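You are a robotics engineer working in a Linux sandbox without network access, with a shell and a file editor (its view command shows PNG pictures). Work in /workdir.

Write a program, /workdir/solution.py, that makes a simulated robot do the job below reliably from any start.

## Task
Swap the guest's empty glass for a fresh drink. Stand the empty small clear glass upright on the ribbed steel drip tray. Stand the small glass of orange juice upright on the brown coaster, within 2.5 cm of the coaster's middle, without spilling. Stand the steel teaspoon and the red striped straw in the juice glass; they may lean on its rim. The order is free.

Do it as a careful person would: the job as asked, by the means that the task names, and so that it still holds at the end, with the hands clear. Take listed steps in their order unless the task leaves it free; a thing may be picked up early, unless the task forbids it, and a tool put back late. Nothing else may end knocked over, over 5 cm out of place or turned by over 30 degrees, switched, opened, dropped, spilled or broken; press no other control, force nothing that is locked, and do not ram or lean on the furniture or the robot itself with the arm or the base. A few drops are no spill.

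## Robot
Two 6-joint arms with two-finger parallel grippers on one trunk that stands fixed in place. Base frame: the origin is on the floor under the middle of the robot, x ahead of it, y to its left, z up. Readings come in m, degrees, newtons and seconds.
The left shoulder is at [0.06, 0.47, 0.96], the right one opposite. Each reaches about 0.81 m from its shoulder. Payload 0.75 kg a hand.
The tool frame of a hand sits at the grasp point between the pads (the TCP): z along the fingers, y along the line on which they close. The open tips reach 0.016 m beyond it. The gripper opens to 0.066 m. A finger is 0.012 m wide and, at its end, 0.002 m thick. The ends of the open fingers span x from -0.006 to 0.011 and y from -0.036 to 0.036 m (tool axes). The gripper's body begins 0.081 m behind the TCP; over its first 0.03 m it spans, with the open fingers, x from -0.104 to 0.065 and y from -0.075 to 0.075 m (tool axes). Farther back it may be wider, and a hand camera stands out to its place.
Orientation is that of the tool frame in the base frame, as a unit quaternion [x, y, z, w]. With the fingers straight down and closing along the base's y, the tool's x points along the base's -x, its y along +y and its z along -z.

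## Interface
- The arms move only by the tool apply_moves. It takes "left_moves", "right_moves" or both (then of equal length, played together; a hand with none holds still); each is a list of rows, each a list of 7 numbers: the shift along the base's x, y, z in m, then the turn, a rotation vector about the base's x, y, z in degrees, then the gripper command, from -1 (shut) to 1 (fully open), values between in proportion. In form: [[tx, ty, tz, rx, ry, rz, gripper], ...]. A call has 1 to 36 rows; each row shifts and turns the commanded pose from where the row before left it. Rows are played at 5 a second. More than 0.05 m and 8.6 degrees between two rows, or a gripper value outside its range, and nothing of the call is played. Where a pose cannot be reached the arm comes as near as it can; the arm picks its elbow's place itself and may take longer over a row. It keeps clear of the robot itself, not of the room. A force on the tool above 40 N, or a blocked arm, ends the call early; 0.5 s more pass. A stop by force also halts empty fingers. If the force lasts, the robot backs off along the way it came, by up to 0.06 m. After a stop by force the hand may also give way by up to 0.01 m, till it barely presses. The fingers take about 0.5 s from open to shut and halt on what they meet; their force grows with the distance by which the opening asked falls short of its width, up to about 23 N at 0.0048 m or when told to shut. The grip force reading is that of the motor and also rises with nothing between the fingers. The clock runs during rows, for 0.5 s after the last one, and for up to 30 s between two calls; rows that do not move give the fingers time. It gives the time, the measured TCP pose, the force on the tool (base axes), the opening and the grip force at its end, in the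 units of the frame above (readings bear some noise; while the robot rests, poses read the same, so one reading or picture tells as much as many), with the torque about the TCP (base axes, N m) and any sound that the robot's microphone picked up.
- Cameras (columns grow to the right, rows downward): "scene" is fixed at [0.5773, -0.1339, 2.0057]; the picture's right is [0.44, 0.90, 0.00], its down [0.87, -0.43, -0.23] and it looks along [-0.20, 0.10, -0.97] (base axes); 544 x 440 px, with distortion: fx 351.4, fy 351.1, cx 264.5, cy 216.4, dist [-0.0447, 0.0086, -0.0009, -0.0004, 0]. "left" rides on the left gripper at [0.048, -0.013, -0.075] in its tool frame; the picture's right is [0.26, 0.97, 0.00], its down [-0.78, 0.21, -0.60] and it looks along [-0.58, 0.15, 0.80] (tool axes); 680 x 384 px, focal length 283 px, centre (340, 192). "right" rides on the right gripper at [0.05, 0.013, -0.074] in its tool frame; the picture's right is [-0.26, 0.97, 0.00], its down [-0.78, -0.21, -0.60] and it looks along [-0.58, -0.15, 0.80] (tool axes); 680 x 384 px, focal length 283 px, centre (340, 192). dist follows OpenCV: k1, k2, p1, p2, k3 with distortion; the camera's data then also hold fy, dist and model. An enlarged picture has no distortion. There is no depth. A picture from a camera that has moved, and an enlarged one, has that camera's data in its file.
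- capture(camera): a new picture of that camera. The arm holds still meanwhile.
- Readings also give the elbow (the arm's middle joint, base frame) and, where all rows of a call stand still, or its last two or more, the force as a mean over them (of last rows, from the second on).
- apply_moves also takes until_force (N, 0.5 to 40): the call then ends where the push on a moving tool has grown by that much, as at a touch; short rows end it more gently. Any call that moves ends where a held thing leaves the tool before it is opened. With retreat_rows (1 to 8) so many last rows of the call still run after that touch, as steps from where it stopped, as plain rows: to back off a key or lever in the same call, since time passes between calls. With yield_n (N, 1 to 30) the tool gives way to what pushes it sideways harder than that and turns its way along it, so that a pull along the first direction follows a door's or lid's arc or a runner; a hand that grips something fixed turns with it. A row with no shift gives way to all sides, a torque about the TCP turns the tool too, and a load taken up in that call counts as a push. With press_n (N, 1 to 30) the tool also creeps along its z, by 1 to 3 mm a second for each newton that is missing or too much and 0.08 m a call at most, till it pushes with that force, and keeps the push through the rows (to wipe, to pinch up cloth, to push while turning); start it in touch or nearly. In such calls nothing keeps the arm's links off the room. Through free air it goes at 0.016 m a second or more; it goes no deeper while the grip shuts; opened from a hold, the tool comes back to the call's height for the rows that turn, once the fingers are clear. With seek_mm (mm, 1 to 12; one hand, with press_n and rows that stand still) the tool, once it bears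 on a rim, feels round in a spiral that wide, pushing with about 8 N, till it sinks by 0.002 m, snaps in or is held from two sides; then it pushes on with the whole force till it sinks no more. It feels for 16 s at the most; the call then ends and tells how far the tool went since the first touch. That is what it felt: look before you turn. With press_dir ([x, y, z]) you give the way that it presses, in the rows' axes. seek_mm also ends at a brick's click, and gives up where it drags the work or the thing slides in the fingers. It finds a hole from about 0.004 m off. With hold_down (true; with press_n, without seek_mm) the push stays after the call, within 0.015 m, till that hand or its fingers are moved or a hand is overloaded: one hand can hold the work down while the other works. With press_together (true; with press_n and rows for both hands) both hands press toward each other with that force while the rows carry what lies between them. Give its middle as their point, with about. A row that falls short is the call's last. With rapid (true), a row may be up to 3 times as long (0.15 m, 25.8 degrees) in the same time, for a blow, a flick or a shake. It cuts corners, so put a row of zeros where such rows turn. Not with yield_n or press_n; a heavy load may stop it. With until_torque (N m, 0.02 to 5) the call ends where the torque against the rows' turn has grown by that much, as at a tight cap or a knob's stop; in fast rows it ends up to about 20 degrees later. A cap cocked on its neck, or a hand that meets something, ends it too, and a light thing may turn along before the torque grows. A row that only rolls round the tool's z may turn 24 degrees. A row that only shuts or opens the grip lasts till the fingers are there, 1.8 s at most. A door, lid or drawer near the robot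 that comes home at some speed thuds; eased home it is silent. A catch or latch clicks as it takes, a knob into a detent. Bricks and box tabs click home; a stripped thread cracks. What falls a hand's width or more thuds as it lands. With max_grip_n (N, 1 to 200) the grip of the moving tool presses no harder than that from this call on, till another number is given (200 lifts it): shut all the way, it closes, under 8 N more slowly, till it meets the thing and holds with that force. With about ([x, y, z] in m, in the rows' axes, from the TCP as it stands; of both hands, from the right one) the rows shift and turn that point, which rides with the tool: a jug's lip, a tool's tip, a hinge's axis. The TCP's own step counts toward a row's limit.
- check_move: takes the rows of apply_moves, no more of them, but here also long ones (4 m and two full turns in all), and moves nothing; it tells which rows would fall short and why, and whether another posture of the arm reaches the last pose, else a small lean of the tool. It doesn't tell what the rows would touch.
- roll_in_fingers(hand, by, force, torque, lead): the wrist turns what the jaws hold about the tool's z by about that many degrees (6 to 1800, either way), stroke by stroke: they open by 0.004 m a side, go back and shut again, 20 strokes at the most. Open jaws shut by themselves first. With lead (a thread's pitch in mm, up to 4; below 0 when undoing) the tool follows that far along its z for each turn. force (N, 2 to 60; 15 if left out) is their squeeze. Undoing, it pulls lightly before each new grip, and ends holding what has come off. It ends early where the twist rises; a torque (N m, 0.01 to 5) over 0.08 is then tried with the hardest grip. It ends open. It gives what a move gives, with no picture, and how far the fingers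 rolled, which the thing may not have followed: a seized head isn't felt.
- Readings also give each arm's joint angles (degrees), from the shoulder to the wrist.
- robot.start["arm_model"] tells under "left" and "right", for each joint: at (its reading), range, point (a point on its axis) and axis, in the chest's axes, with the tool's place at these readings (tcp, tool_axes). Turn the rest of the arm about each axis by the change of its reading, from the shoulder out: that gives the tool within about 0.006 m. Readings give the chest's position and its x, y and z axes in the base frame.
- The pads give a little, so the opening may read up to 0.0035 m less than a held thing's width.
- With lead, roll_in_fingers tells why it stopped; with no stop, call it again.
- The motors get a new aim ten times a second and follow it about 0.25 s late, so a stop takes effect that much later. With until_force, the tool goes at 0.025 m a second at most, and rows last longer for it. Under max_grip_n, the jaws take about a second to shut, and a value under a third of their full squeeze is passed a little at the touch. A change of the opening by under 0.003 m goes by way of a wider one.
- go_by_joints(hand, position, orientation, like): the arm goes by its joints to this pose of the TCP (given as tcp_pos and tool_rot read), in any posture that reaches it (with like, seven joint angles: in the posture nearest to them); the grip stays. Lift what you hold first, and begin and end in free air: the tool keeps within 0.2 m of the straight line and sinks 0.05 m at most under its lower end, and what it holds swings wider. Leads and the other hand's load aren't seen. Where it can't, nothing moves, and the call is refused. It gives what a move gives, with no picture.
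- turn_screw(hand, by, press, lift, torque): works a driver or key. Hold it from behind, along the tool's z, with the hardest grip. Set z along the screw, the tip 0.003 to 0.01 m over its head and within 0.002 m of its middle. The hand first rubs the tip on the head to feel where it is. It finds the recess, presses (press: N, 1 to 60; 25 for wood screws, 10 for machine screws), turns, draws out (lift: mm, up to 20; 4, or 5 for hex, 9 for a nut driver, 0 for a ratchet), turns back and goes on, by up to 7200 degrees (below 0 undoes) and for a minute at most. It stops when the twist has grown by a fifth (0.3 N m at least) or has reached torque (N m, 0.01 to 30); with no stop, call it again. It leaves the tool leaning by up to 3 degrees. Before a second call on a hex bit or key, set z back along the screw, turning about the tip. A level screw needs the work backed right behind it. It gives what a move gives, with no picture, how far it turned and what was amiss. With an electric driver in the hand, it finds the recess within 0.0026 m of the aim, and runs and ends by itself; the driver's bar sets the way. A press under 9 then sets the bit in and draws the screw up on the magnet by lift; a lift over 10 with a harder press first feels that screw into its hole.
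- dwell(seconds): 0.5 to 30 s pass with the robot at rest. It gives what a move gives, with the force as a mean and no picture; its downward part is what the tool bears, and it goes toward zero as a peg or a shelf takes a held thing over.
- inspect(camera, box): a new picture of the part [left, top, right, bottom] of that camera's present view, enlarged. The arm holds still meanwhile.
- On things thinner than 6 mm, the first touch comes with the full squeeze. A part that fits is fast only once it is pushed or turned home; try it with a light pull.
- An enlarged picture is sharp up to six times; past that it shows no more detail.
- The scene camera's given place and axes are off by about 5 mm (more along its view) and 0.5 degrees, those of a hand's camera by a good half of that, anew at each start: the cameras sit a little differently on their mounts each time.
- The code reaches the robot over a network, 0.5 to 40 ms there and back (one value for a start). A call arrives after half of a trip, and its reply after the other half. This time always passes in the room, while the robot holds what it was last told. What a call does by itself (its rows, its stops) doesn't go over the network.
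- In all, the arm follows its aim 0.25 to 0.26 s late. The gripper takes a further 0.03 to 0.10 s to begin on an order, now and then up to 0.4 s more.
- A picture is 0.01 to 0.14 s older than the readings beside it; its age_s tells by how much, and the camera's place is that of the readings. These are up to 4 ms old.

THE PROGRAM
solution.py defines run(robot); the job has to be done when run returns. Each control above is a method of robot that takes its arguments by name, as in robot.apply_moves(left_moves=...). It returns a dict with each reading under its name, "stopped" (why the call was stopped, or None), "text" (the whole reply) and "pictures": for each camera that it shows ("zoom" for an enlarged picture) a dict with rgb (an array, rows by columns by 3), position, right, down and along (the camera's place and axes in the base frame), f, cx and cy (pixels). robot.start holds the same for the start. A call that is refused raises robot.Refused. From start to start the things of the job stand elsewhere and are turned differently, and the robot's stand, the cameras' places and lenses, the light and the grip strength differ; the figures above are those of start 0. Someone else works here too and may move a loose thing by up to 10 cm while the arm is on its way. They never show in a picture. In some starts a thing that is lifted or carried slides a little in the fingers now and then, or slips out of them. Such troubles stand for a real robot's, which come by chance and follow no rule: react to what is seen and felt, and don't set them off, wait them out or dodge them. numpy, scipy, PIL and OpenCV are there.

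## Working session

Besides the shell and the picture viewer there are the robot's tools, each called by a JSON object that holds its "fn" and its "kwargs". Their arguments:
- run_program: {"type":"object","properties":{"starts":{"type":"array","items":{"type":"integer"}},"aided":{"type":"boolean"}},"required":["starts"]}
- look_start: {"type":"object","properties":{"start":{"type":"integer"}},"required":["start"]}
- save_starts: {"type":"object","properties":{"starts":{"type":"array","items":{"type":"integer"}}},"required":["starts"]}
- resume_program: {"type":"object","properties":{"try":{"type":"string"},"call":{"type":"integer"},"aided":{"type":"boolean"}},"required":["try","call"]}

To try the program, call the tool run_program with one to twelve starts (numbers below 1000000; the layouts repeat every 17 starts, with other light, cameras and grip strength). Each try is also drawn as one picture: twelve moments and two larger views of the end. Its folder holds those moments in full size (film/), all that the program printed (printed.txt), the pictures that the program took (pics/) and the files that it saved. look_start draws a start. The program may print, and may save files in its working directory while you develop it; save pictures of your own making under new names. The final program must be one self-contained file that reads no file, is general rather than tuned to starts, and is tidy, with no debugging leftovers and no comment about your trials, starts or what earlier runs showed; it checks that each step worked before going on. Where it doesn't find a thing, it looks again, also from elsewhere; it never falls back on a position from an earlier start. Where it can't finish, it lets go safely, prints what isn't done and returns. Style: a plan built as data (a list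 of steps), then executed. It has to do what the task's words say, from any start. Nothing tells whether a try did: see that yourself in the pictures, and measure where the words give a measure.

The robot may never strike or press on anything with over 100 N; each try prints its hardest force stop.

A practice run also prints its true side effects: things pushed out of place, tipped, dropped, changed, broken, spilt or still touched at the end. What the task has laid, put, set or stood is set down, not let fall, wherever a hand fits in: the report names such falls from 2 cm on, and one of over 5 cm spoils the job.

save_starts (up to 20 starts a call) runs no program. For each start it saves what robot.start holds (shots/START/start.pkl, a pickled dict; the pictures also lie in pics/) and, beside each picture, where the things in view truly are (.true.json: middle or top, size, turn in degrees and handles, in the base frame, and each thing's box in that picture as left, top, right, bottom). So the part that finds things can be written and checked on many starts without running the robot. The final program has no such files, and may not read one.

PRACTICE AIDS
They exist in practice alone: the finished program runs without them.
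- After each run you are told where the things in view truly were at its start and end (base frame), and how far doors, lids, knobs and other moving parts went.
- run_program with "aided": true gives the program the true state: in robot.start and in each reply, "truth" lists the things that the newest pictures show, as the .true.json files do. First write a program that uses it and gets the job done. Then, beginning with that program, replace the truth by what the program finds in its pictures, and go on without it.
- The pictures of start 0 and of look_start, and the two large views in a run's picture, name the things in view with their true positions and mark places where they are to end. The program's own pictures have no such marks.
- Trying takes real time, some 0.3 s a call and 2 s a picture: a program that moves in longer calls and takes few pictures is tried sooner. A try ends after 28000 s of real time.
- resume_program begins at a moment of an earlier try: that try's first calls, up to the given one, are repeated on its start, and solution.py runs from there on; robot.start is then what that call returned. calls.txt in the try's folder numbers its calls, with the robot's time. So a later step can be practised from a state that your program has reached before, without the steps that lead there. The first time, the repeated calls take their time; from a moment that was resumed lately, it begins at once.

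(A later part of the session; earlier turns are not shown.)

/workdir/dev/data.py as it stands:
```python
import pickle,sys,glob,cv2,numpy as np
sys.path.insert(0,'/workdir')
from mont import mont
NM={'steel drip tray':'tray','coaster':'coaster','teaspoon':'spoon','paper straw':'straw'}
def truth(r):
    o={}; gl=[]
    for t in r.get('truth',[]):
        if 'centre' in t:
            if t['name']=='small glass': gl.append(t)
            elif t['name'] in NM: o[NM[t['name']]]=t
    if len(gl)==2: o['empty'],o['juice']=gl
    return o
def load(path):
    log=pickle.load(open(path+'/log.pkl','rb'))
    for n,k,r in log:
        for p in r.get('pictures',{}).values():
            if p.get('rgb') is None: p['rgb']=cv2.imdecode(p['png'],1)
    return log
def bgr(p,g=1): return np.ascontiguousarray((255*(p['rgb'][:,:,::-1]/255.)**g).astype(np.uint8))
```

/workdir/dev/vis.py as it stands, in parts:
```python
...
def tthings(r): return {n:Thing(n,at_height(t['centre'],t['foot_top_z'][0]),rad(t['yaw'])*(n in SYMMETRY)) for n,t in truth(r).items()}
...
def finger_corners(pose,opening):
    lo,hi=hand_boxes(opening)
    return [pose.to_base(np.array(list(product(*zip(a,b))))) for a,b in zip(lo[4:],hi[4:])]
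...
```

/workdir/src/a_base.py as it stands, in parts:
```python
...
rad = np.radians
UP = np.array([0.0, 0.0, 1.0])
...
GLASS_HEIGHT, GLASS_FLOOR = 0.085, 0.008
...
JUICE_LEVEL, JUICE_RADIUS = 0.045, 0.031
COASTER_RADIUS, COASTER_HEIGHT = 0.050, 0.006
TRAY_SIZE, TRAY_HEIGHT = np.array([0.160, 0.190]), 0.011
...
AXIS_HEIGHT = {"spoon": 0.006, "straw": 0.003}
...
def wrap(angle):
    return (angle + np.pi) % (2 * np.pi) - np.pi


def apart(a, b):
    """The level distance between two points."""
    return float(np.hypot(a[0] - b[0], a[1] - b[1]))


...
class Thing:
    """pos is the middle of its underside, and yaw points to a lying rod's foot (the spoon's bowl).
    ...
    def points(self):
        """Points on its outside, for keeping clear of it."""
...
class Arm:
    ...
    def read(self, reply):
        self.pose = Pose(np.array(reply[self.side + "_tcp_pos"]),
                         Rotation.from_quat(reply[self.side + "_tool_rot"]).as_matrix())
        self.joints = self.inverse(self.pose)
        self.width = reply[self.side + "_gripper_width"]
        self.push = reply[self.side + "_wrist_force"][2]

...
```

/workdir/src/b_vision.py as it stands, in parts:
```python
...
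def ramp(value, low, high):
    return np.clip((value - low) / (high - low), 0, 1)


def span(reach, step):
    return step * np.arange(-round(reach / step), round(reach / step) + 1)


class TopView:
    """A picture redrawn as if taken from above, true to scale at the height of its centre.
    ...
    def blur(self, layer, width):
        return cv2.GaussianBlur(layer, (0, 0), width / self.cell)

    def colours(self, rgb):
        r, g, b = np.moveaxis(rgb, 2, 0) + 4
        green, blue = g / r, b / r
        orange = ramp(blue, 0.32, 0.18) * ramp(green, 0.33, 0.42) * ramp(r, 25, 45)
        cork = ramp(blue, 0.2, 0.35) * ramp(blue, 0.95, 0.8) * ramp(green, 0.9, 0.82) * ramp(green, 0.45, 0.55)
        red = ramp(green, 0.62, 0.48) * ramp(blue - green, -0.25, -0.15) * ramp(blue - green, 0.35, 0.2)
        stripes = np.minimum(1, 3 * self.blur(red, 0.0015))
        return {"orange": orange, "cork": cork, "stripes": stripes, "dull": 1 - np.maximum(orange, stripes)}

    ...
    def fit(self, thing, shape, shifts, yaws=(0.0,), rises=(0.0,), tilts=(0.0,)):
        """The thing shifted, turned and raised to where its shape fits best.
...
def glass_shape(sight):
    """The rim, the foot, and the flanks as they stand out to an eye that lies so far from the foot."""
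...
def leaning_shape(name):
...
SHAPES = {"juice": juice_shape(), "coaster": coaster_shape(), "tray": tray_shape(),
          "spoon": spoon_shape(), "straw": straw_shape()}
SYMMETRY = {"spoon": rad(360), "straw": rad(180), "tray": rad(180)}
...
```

View /tmp/m.png

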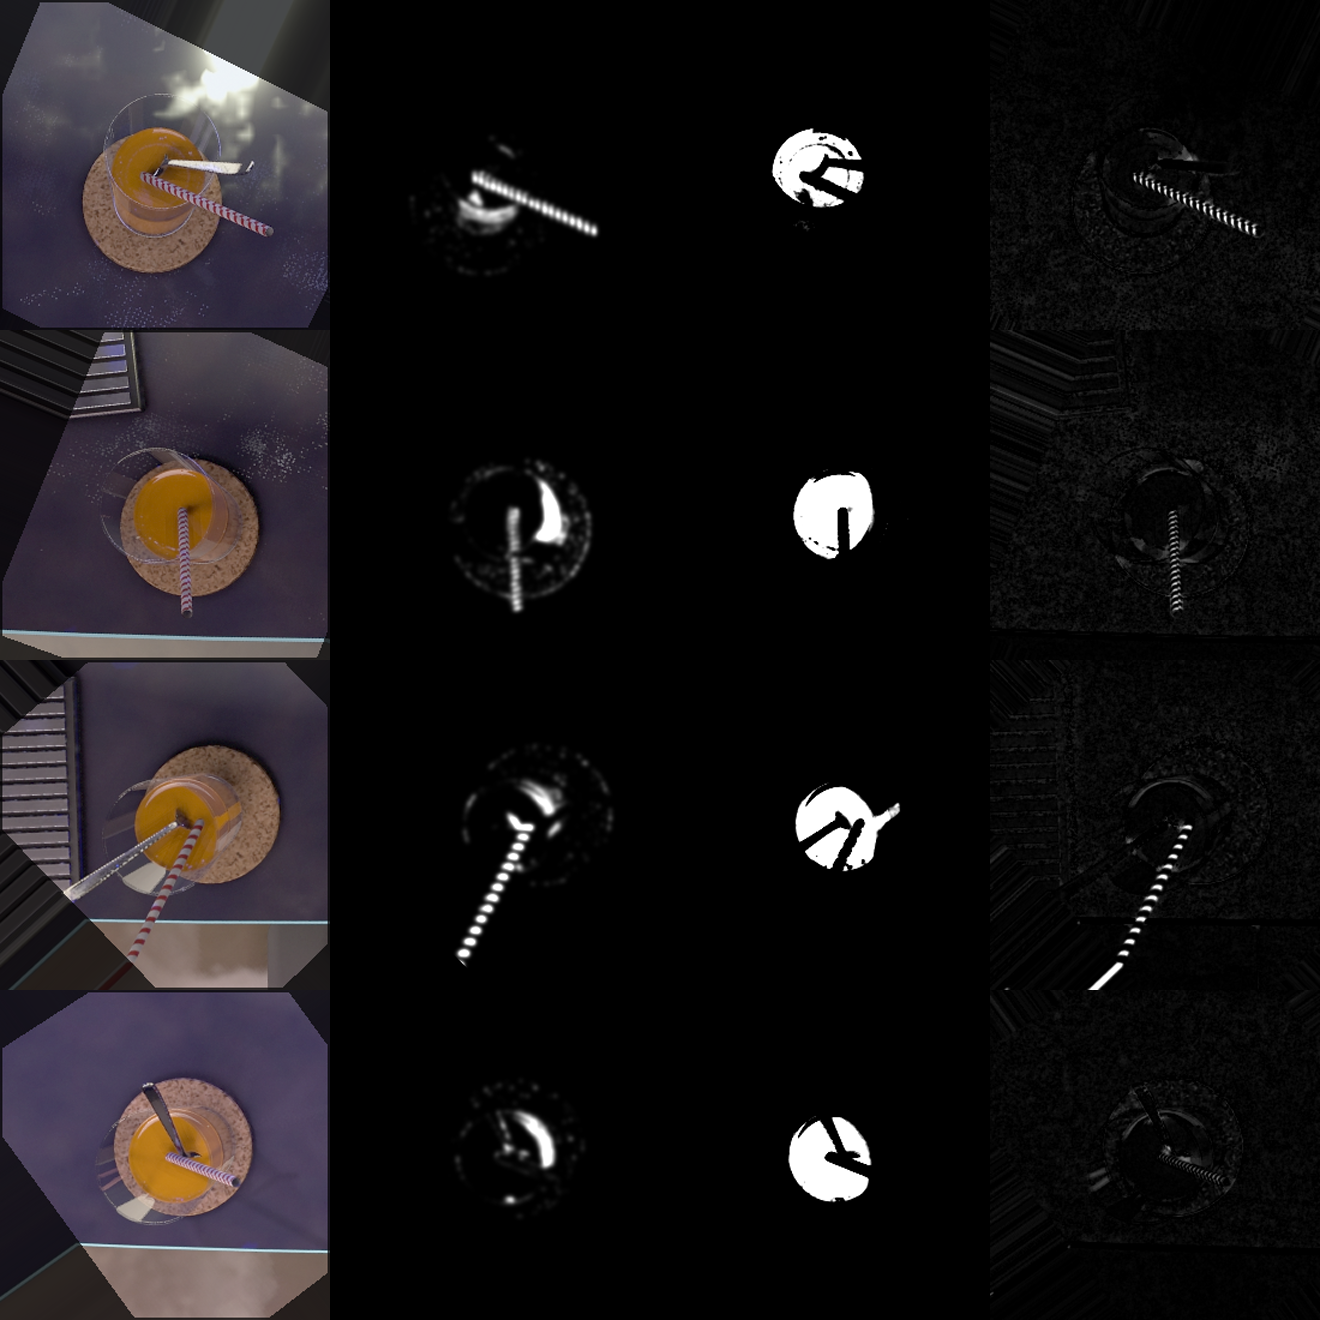

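```bash
cd /workdir && python3 - <<'E'
s=open('src/b_vision.py').read()
a=s.index('        red = ramp(green, 0.62'); b=s.index('        return {"orange"')
s=s[:a]+'''        spot = cv2.getStructuringElement(cv2.MORPH_ELLIPSE, (2 * round(0.004 / self.cell) + 1,) * 2)
        red_spots = cv2.morphologyEx(np.log((r + 8) / (g + 8)), cv2.MORPH_TOPHAT, spot)
        stripes = np.minimum(1, 3 * self.blur(ramp(red_spots, 0.12, 0.3), 0.0015))
'''+s[b:]
s+='''LEVEL = {"tray": TRAY_HEIGHT, "coaster": COASTER_HEIGHT, "juice": JUICE_LEVEL, "empty": GLASS_HEIGHT, **AXIS_HEIGHT}


def locate(view, thing, reach, turning=np.pi, rises=(0.0,), tilts=(0.0,)):
    """The thing where it fits the view best, within so much of its place and its yaw."""
    shape = leaning_shape(thing.name) if thing.standing else SHAPES.get(thing.name) or glass_shape(view.eye - thing.pos)
    turning = np.pi if thing.standing else min(turning, SYMMETRY.get(thing.name, 0.0) / 2)
    rough = view.fit(thing, shape, span(reach, 0.002 if reach < 0.1 else 0.003), span(turning, rad(4)), rises, tilts)
    rough.pos[2] = thing.pos[2]
    return view.fit(rough, shape, span(0.004, 0.001), span(min(turning, rad(3)), rad(1)), rises, tilts)
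'''
open('src/b_vision.py','w').write(s)
E
python3 /tmp/t2.py; cat > /tmp/t4.py <<'E'
exec(open('dev/vis.py').read())
import collections
res=collections.defaultdict(list)
for s in range(17,29):
    log=load(f'runs/006_start{s}'); P=[(r,list(r['pictures'].values())[0]) for n,k,r in log[1:] if n in('capture','inspect')]
    T=tthings(P[0][0]); line=f'{s}'
    for name in ('spoon','straw'):
        tr=[];fa=[]
        for (r,p),y in zip(P[1:5],(-.4,-.15,.1,.35)):
            hid=[t.points() for m,t in T.items() if m not in('spoon','straw') or (m=='straw' and name=='spoon')]
            t=Thing(name,np.array([.53,y,.9]))
            v=TopView(p,t.pos,.28,.001,hid)
            f=locate(v,t,.16); (tr if apart(f.pos,T[name].pos)<.025 and abs(np.sin(f.yaw-T[name].yaw))<.2 and (name=='straw' or abs(wrap(f.yaw-T[name].yaw))<1) else fa).append(f)
        line+=f' {name} true {[round(f.score,2) for f in tr]} false {[(round(f.score,2),round(apart(f.pos,T[name].pos),2)) for f in fa]}'
    f=locate(TopView(P[5][1],T['spoon'].pos,.12,.0007),T['spoon'],.03)
    print(line,f'close {f.score:.2f} {apart(f.pos,T["spoon"].pos)*1e3:.0f}mm {np.degrees(wrap(f.yaw-T["spoon"].yaw)):.0f}')
E
time python3 /tmp/t4.py
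```

```text
17 j0.72 spoon-0.43 straw-0.03 | j0.71 spoon-0.49 straw-0.03 | j0.65 spoon+0.93(-7) straw-0.09 | j0.63 spoon+0.88(-11) straw+1.00(175)
18 j0.72 spoon-0.21 straw-0.20 | j0.73 spoon-0.20 straw-0.21 | j0.73 spoon-0.19 straw-0.21 | j0.73 spoon-0.20 straw-0.21 | j0.73 spoon-0.20 straw-0.21 | j0.73 spoon-0.19 straw-0.21 | j0.68 spoon-0.27 straw+0.94(-177)
19 j0.87 spoon-0.09 straw-0.03 | j0.87 spoon-0.09 straw-0.04 | j0.80 spoon+0.95(4) straw-0.10 | j0.80 spoon+0.94(4) straw-0.11 | j0.76 spoon+0.93(12) straw+0.99(-176)
20 j0.69 spoon-0.22 straw-0.05 | j0.67 spoon-0.21 straw-0.04 | j0.67 spoon-0.21 straw-0.04 | j0.69 spoon+0.90(-5) straw-0.05 | j0.69 spoon+0.90(-5) straw-0.05 | j0.63 spoon+0.70(-4) straw+0.93(179)
21 j0.84 spoon-0.15 straw-0.04 | j0.87 spoon-0.18 straw-0.04 | j0.87 spoon-0.16 straw-0.04 | j0.92 spoon+0.97(-2) straw-0.16 | j0.92 spoon+0.97(-2) straw-0.17 | j0.83 spoon+0.97(-6) straw+0.98(0)
22 j1.03 spoon-0.05 straw-0.02 | j1.02 spoon-0.05 straw-0.03 | j0.91 spoon+0.90(-2) straw-0.10 | j0.87 spoon+0.82(-2) straw+0.99(1)
23 j0.79 spoon-0.15 straw-0.04 | j0.72 spoon+0.89(5) straw-0.17 | j0.67 spoon+0.45(5) straw+0.95(0)
24 j0.77 spoon-0.14 straw-0.03 | j0.78 spoon-0.13 straw-0.03 | j0.66 spoon+0.93(0) straw-0.14 | j0.62 spoon+0.91(0) straw+0.80(-179)
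25 j0.91 spoon-0.05 straw-0.04 | j0.91 spoon-0.05 straw-0.04 | j0.91 spoon-0.05 straw-0.04 | j0.91 spoon-0.05 straw-0.05 | j0.89 spoon+0.90(18) straw-0.13 | j0.87 spoon+0.93(13) straw+0.94(0)
26 j0.83 spoon-0.11 straw-0.08 | j0.72 spoon+0.90(-10) straw-0.10 | j0.72 spoon+0.90(-10) straw-0.10 | j0.72 spoon+0.90(-10) straw-0.10 | j0.71 spoon+0.82(2) straw+0.51(-5)
27 j1.03 spoon-0.13 straw-0.03 | j1.03 spoon-0.12 straw-0.03 | j1.03 spoon-0.13 straw-0.03 | j0.90 spoon+1.00(2) straw-0.08 | j0.90 spoon+1.00(2) straw-0.08 | j0.87 spoon+0.69(-8) straw+0.94(7)
28 j1.05 spoon-0.08 straw-0.03 | j1.06 spoon-0.06 straw-0.03 | j1.06 spoon-0.06 straw-0.04 | j1.06 spoon-0.06 straw-0.04 | j1.06 spoon-0.05 straw-0.03 | j0.97 spoon+0.72(-13) straw-0.07 | j0.97 spoon+0.72(-13) straw-0.08 | j0.93 spoon+0.58(-10) straw+0.93(-180)
17 spoon true [0.63] false [(0.27, 0.22), (0.3, 0.37), (0.29, 0.61)] straw true [0.85, 0.69] false [(0.2, 0.62), (0.2, 0.7)] close 0.65 10mm 1
18 spoon true [0.55] false [(0.32, 0.39), (0.37, 0.36), (0.37, 0.36)] straw true [0.91, 0.83] false [(0.22, 0.54), (0.21, 0.56)] close 0.66 10mm 0
19 spoon true [0.63, 0.61] false [(0.3, 0.47), (0.32, 0.23)] straw true [0.89] false [(0.64, 0.05), (0.15, 0.46), (0.2, 0.69)] close 0.71 7mm 0
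20 spoon true [0.61, 0.64] false [(0.29, 0.39), (0.32, 0.25)] straw true [0.89] false [(0.2, 0.44), (0.25, 0.38), (0.24, 0.39)] close 0.73 9mm 0
21 spoon true [0.57] false [(0.32, 0.19), (0.34, 0.18), (0.27, 0.45)] straw true [0.86, 0.84] false [(0.16, 0.26), (0.2, 0.68)] close 0.71 3mm 0
22 spoon true [0.67, 0.69] false [(0.36, 0.52), (0.36, 0.52)] straw true [0.92] false [(0.14, 0.39), (0.21, 0.59), (0.21, 0.63)] close 0.72 4mm 1
23 spoon true [0.57] false [(0.27, 0.25), (0.29, 0.23), (0.31, 0.57)] straw true [0.88] false [(0.55, 0.06), (0.2, 0.6), (0.2, 0.68)] close 0.71 6mm 0
24 spoon true [0.63] false [(0.29, 0.25), (0.29, 0.45), (0.29, 0.51)] straw true [0.85] false [(0.47, 0.08), (0.2, 0.57), (0.2, 0.54)] close 0.71 8mm 0
25 spoon true [0.52] false [(0.31, 0.23), (0.31, 0.27), (0.29, 0.5)] straw true [0.91] false [(0.2, 0.23), (0.21, 0.43), (0.2, 0.75)] close 0.66 7mm 0
26 spoon true [0.6, 0.56] false [(0.27, 0.26), (0.3, 0.51)] straw true [0.89] false [(0.2, 0.38), (0.2, 0.23), (0.2, 0.6)] close 0.64 10mm 0
27 spoon true [0.8] false [(0.24, 0.1), (0.26, 0.39), (0.27, 0.56)] straw true [0.92, 0.91] false [(0.2, 0.56), (0.2, 0.71)] close 0.82 3mm 1
28 spoon true [0.74] false [(0.24, 0.22), (0.28, 0.32), (0.29, 0.32)] straw true [0.88] false [(0.39, 0.1), (0.13, 0.46), (0.2, 0.65)] close 0.84 6mm 1
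real	1m17.537s
user	2m27.783s
sys	0m0.980s
```

```bash
cd /workdir && cat > /tmp/t5.py <<'E'
exec(open('dev/vis.py').read())
H=pickle.load(open('/tmp/hand.pkl','rb'))
print(len(H),[type(x) for x in H[0]])
rng=np.random.default_rng(0)
for mode in ('rim','disc','both'):
  out=[]
  for s,i,name,T,full,zoom,pose in H:
    if name not in('juice','empty') or (name=='empty' and mode!='rim'): continue
    t=replace(T,pos=T.pos+[*rng.uniform(-.015,.015,2),0])
    v=TopView(zoom,t.pos+(GLASS_HEIGHT if mode!='disc' else JUICE_LEVEL)*UP,.12,.0006,finger_corners(pose,.066))
    g=glass_shape(v.eye-t.pos); shape={'rim':g,'disc':SHAPES['juice'],'both':g+SHAPES['juice']}[mode]
    f=v.fit(t,shape,span(.04,.002),rises=span(.008,.004)); f.pos[2]=t.pos[2]; f=v.fit(f,shape,span(.004,.001),rises=span(.008,.002))
    out.append((name,f.score,*((f.pos-T.pos)*1e3)))
  for n in('empty','juice'):
    o=np.array([x[1:] for x in out if x[0]==n])
    if len(o): print(mode,n,o[:,0].round(2),'\n  ',o[:,1:].round().astype(int).tolist(),'rms',np.sqrt((o[:,1:]**2).mean(0)).round(1))
E
python3 /tmp/t5.py
```

```text
76 [<class 'int'>, <class 'int'>, <class 'str'>, <class 'tuple'>, <class 'dict'>, <class 'dict'>, <class 'tuple'>]Traceback (most recent call last):
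  File "/tmp/t5.py", line 9, in <module>
    t=replace(T,pos=T.pos+[*rng.uniform(-.015,.015,2),0])
                    ^^^^^
AttributeError: 'tuple' object has no attribute 'pos'
```

```bash
cd /workdir && sed -i 's/^    if name not in/    T=Thing(name,*T[-2:]); pose=Pose(*pose)\n    if name not in/' /tmp/t5.py && python3 -c "
import pickle;H=pickle.load(open('/tmp/hand.pkl','rb'));print(H[0][3],H[0][6])" && python3 /tmp/t5.py
```

```text
(array([0.499, 0.14 , 0.906]), np.float64(-1.5707963267948966)) (array([0.5022, 0.1838, 1.0271]), array([[-0.95156304,  0.28109753,  0.12454705],
       [ 0.26296066,  0.95399208, -0.14405139],
       [-0.15930939, -0.104323  , -0.98170119]]))
76 [<class 'int'>, <class 'int'>, <class 'str'>, <class 'tuple'>, <class 'dict'>, <class 'dict'>, <class 'tuple'>]
rim empty [0.49 0.31 0.51 0.46 0.33 0.44 0.44 0.41 0.43 0.51 0.34 0.53] 
   [[-4, -1, 4], [13, 11, 2], [-1, -8, 8], [-7, 5, 4], [0, -2, 2], [-4, 6, -2], [0, 5, 2], [-1, 2, -4], [-4, -3, 0], [4, 5, -2], [1, -4, 2], [0, 5, -2]] rms [5.  5.4 3.4]
rim juice [0.54 0.43 0.47 0.53 0.45 0.43 0.43 0.42 0.64 0.46 0.44 0.54] 
   [[-6, 0, 6], [-5, 8, 2], [-2, -11, 4], [-6, 8, 4], [-5, -1, 6], [-6, -10, -8], [-4, 6, 0], [0, -4, 2], [2, 5, 6], [4, 1, -8], [-9, -13, 0], [-1, -1, 0]] rms [4.8 7.1 4.8]
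disc juice [0.64 0.49 0.57 0.77 0.67 0.51 0.67 0.51 0.66 0.64 0.41 0.63] 
   [[-4, -2, 2], [-5, 4, -4], [7, -13, 0], [-7, 9, 2], [-5, -2, 4], [-1, -11, -8], [-3, 7, -4], [2, -3, -2], [14, 3, -4], [2, 8, -6], [-1, -8, 0], [0, 2, -2]] rms [5.7 7.1 3.9]
both juice [0.6  0.43 0.53 0.67 0.57 0.43 0.51 0.46 0.6  0.54 0.34 0.51] 
   [[-5, 0, 4], [-10, 13, 2], [-2, -8, 8], [-7, 9, 2], [-5, -2, 4], [-6, -13, -6], [-11, 11, 2], [0, -4, 0], [2, 5, 6], [1, 8, -6], [6, -18, -6], [-1, 0, -2]] rms [5.7 9.3 4.6]
```

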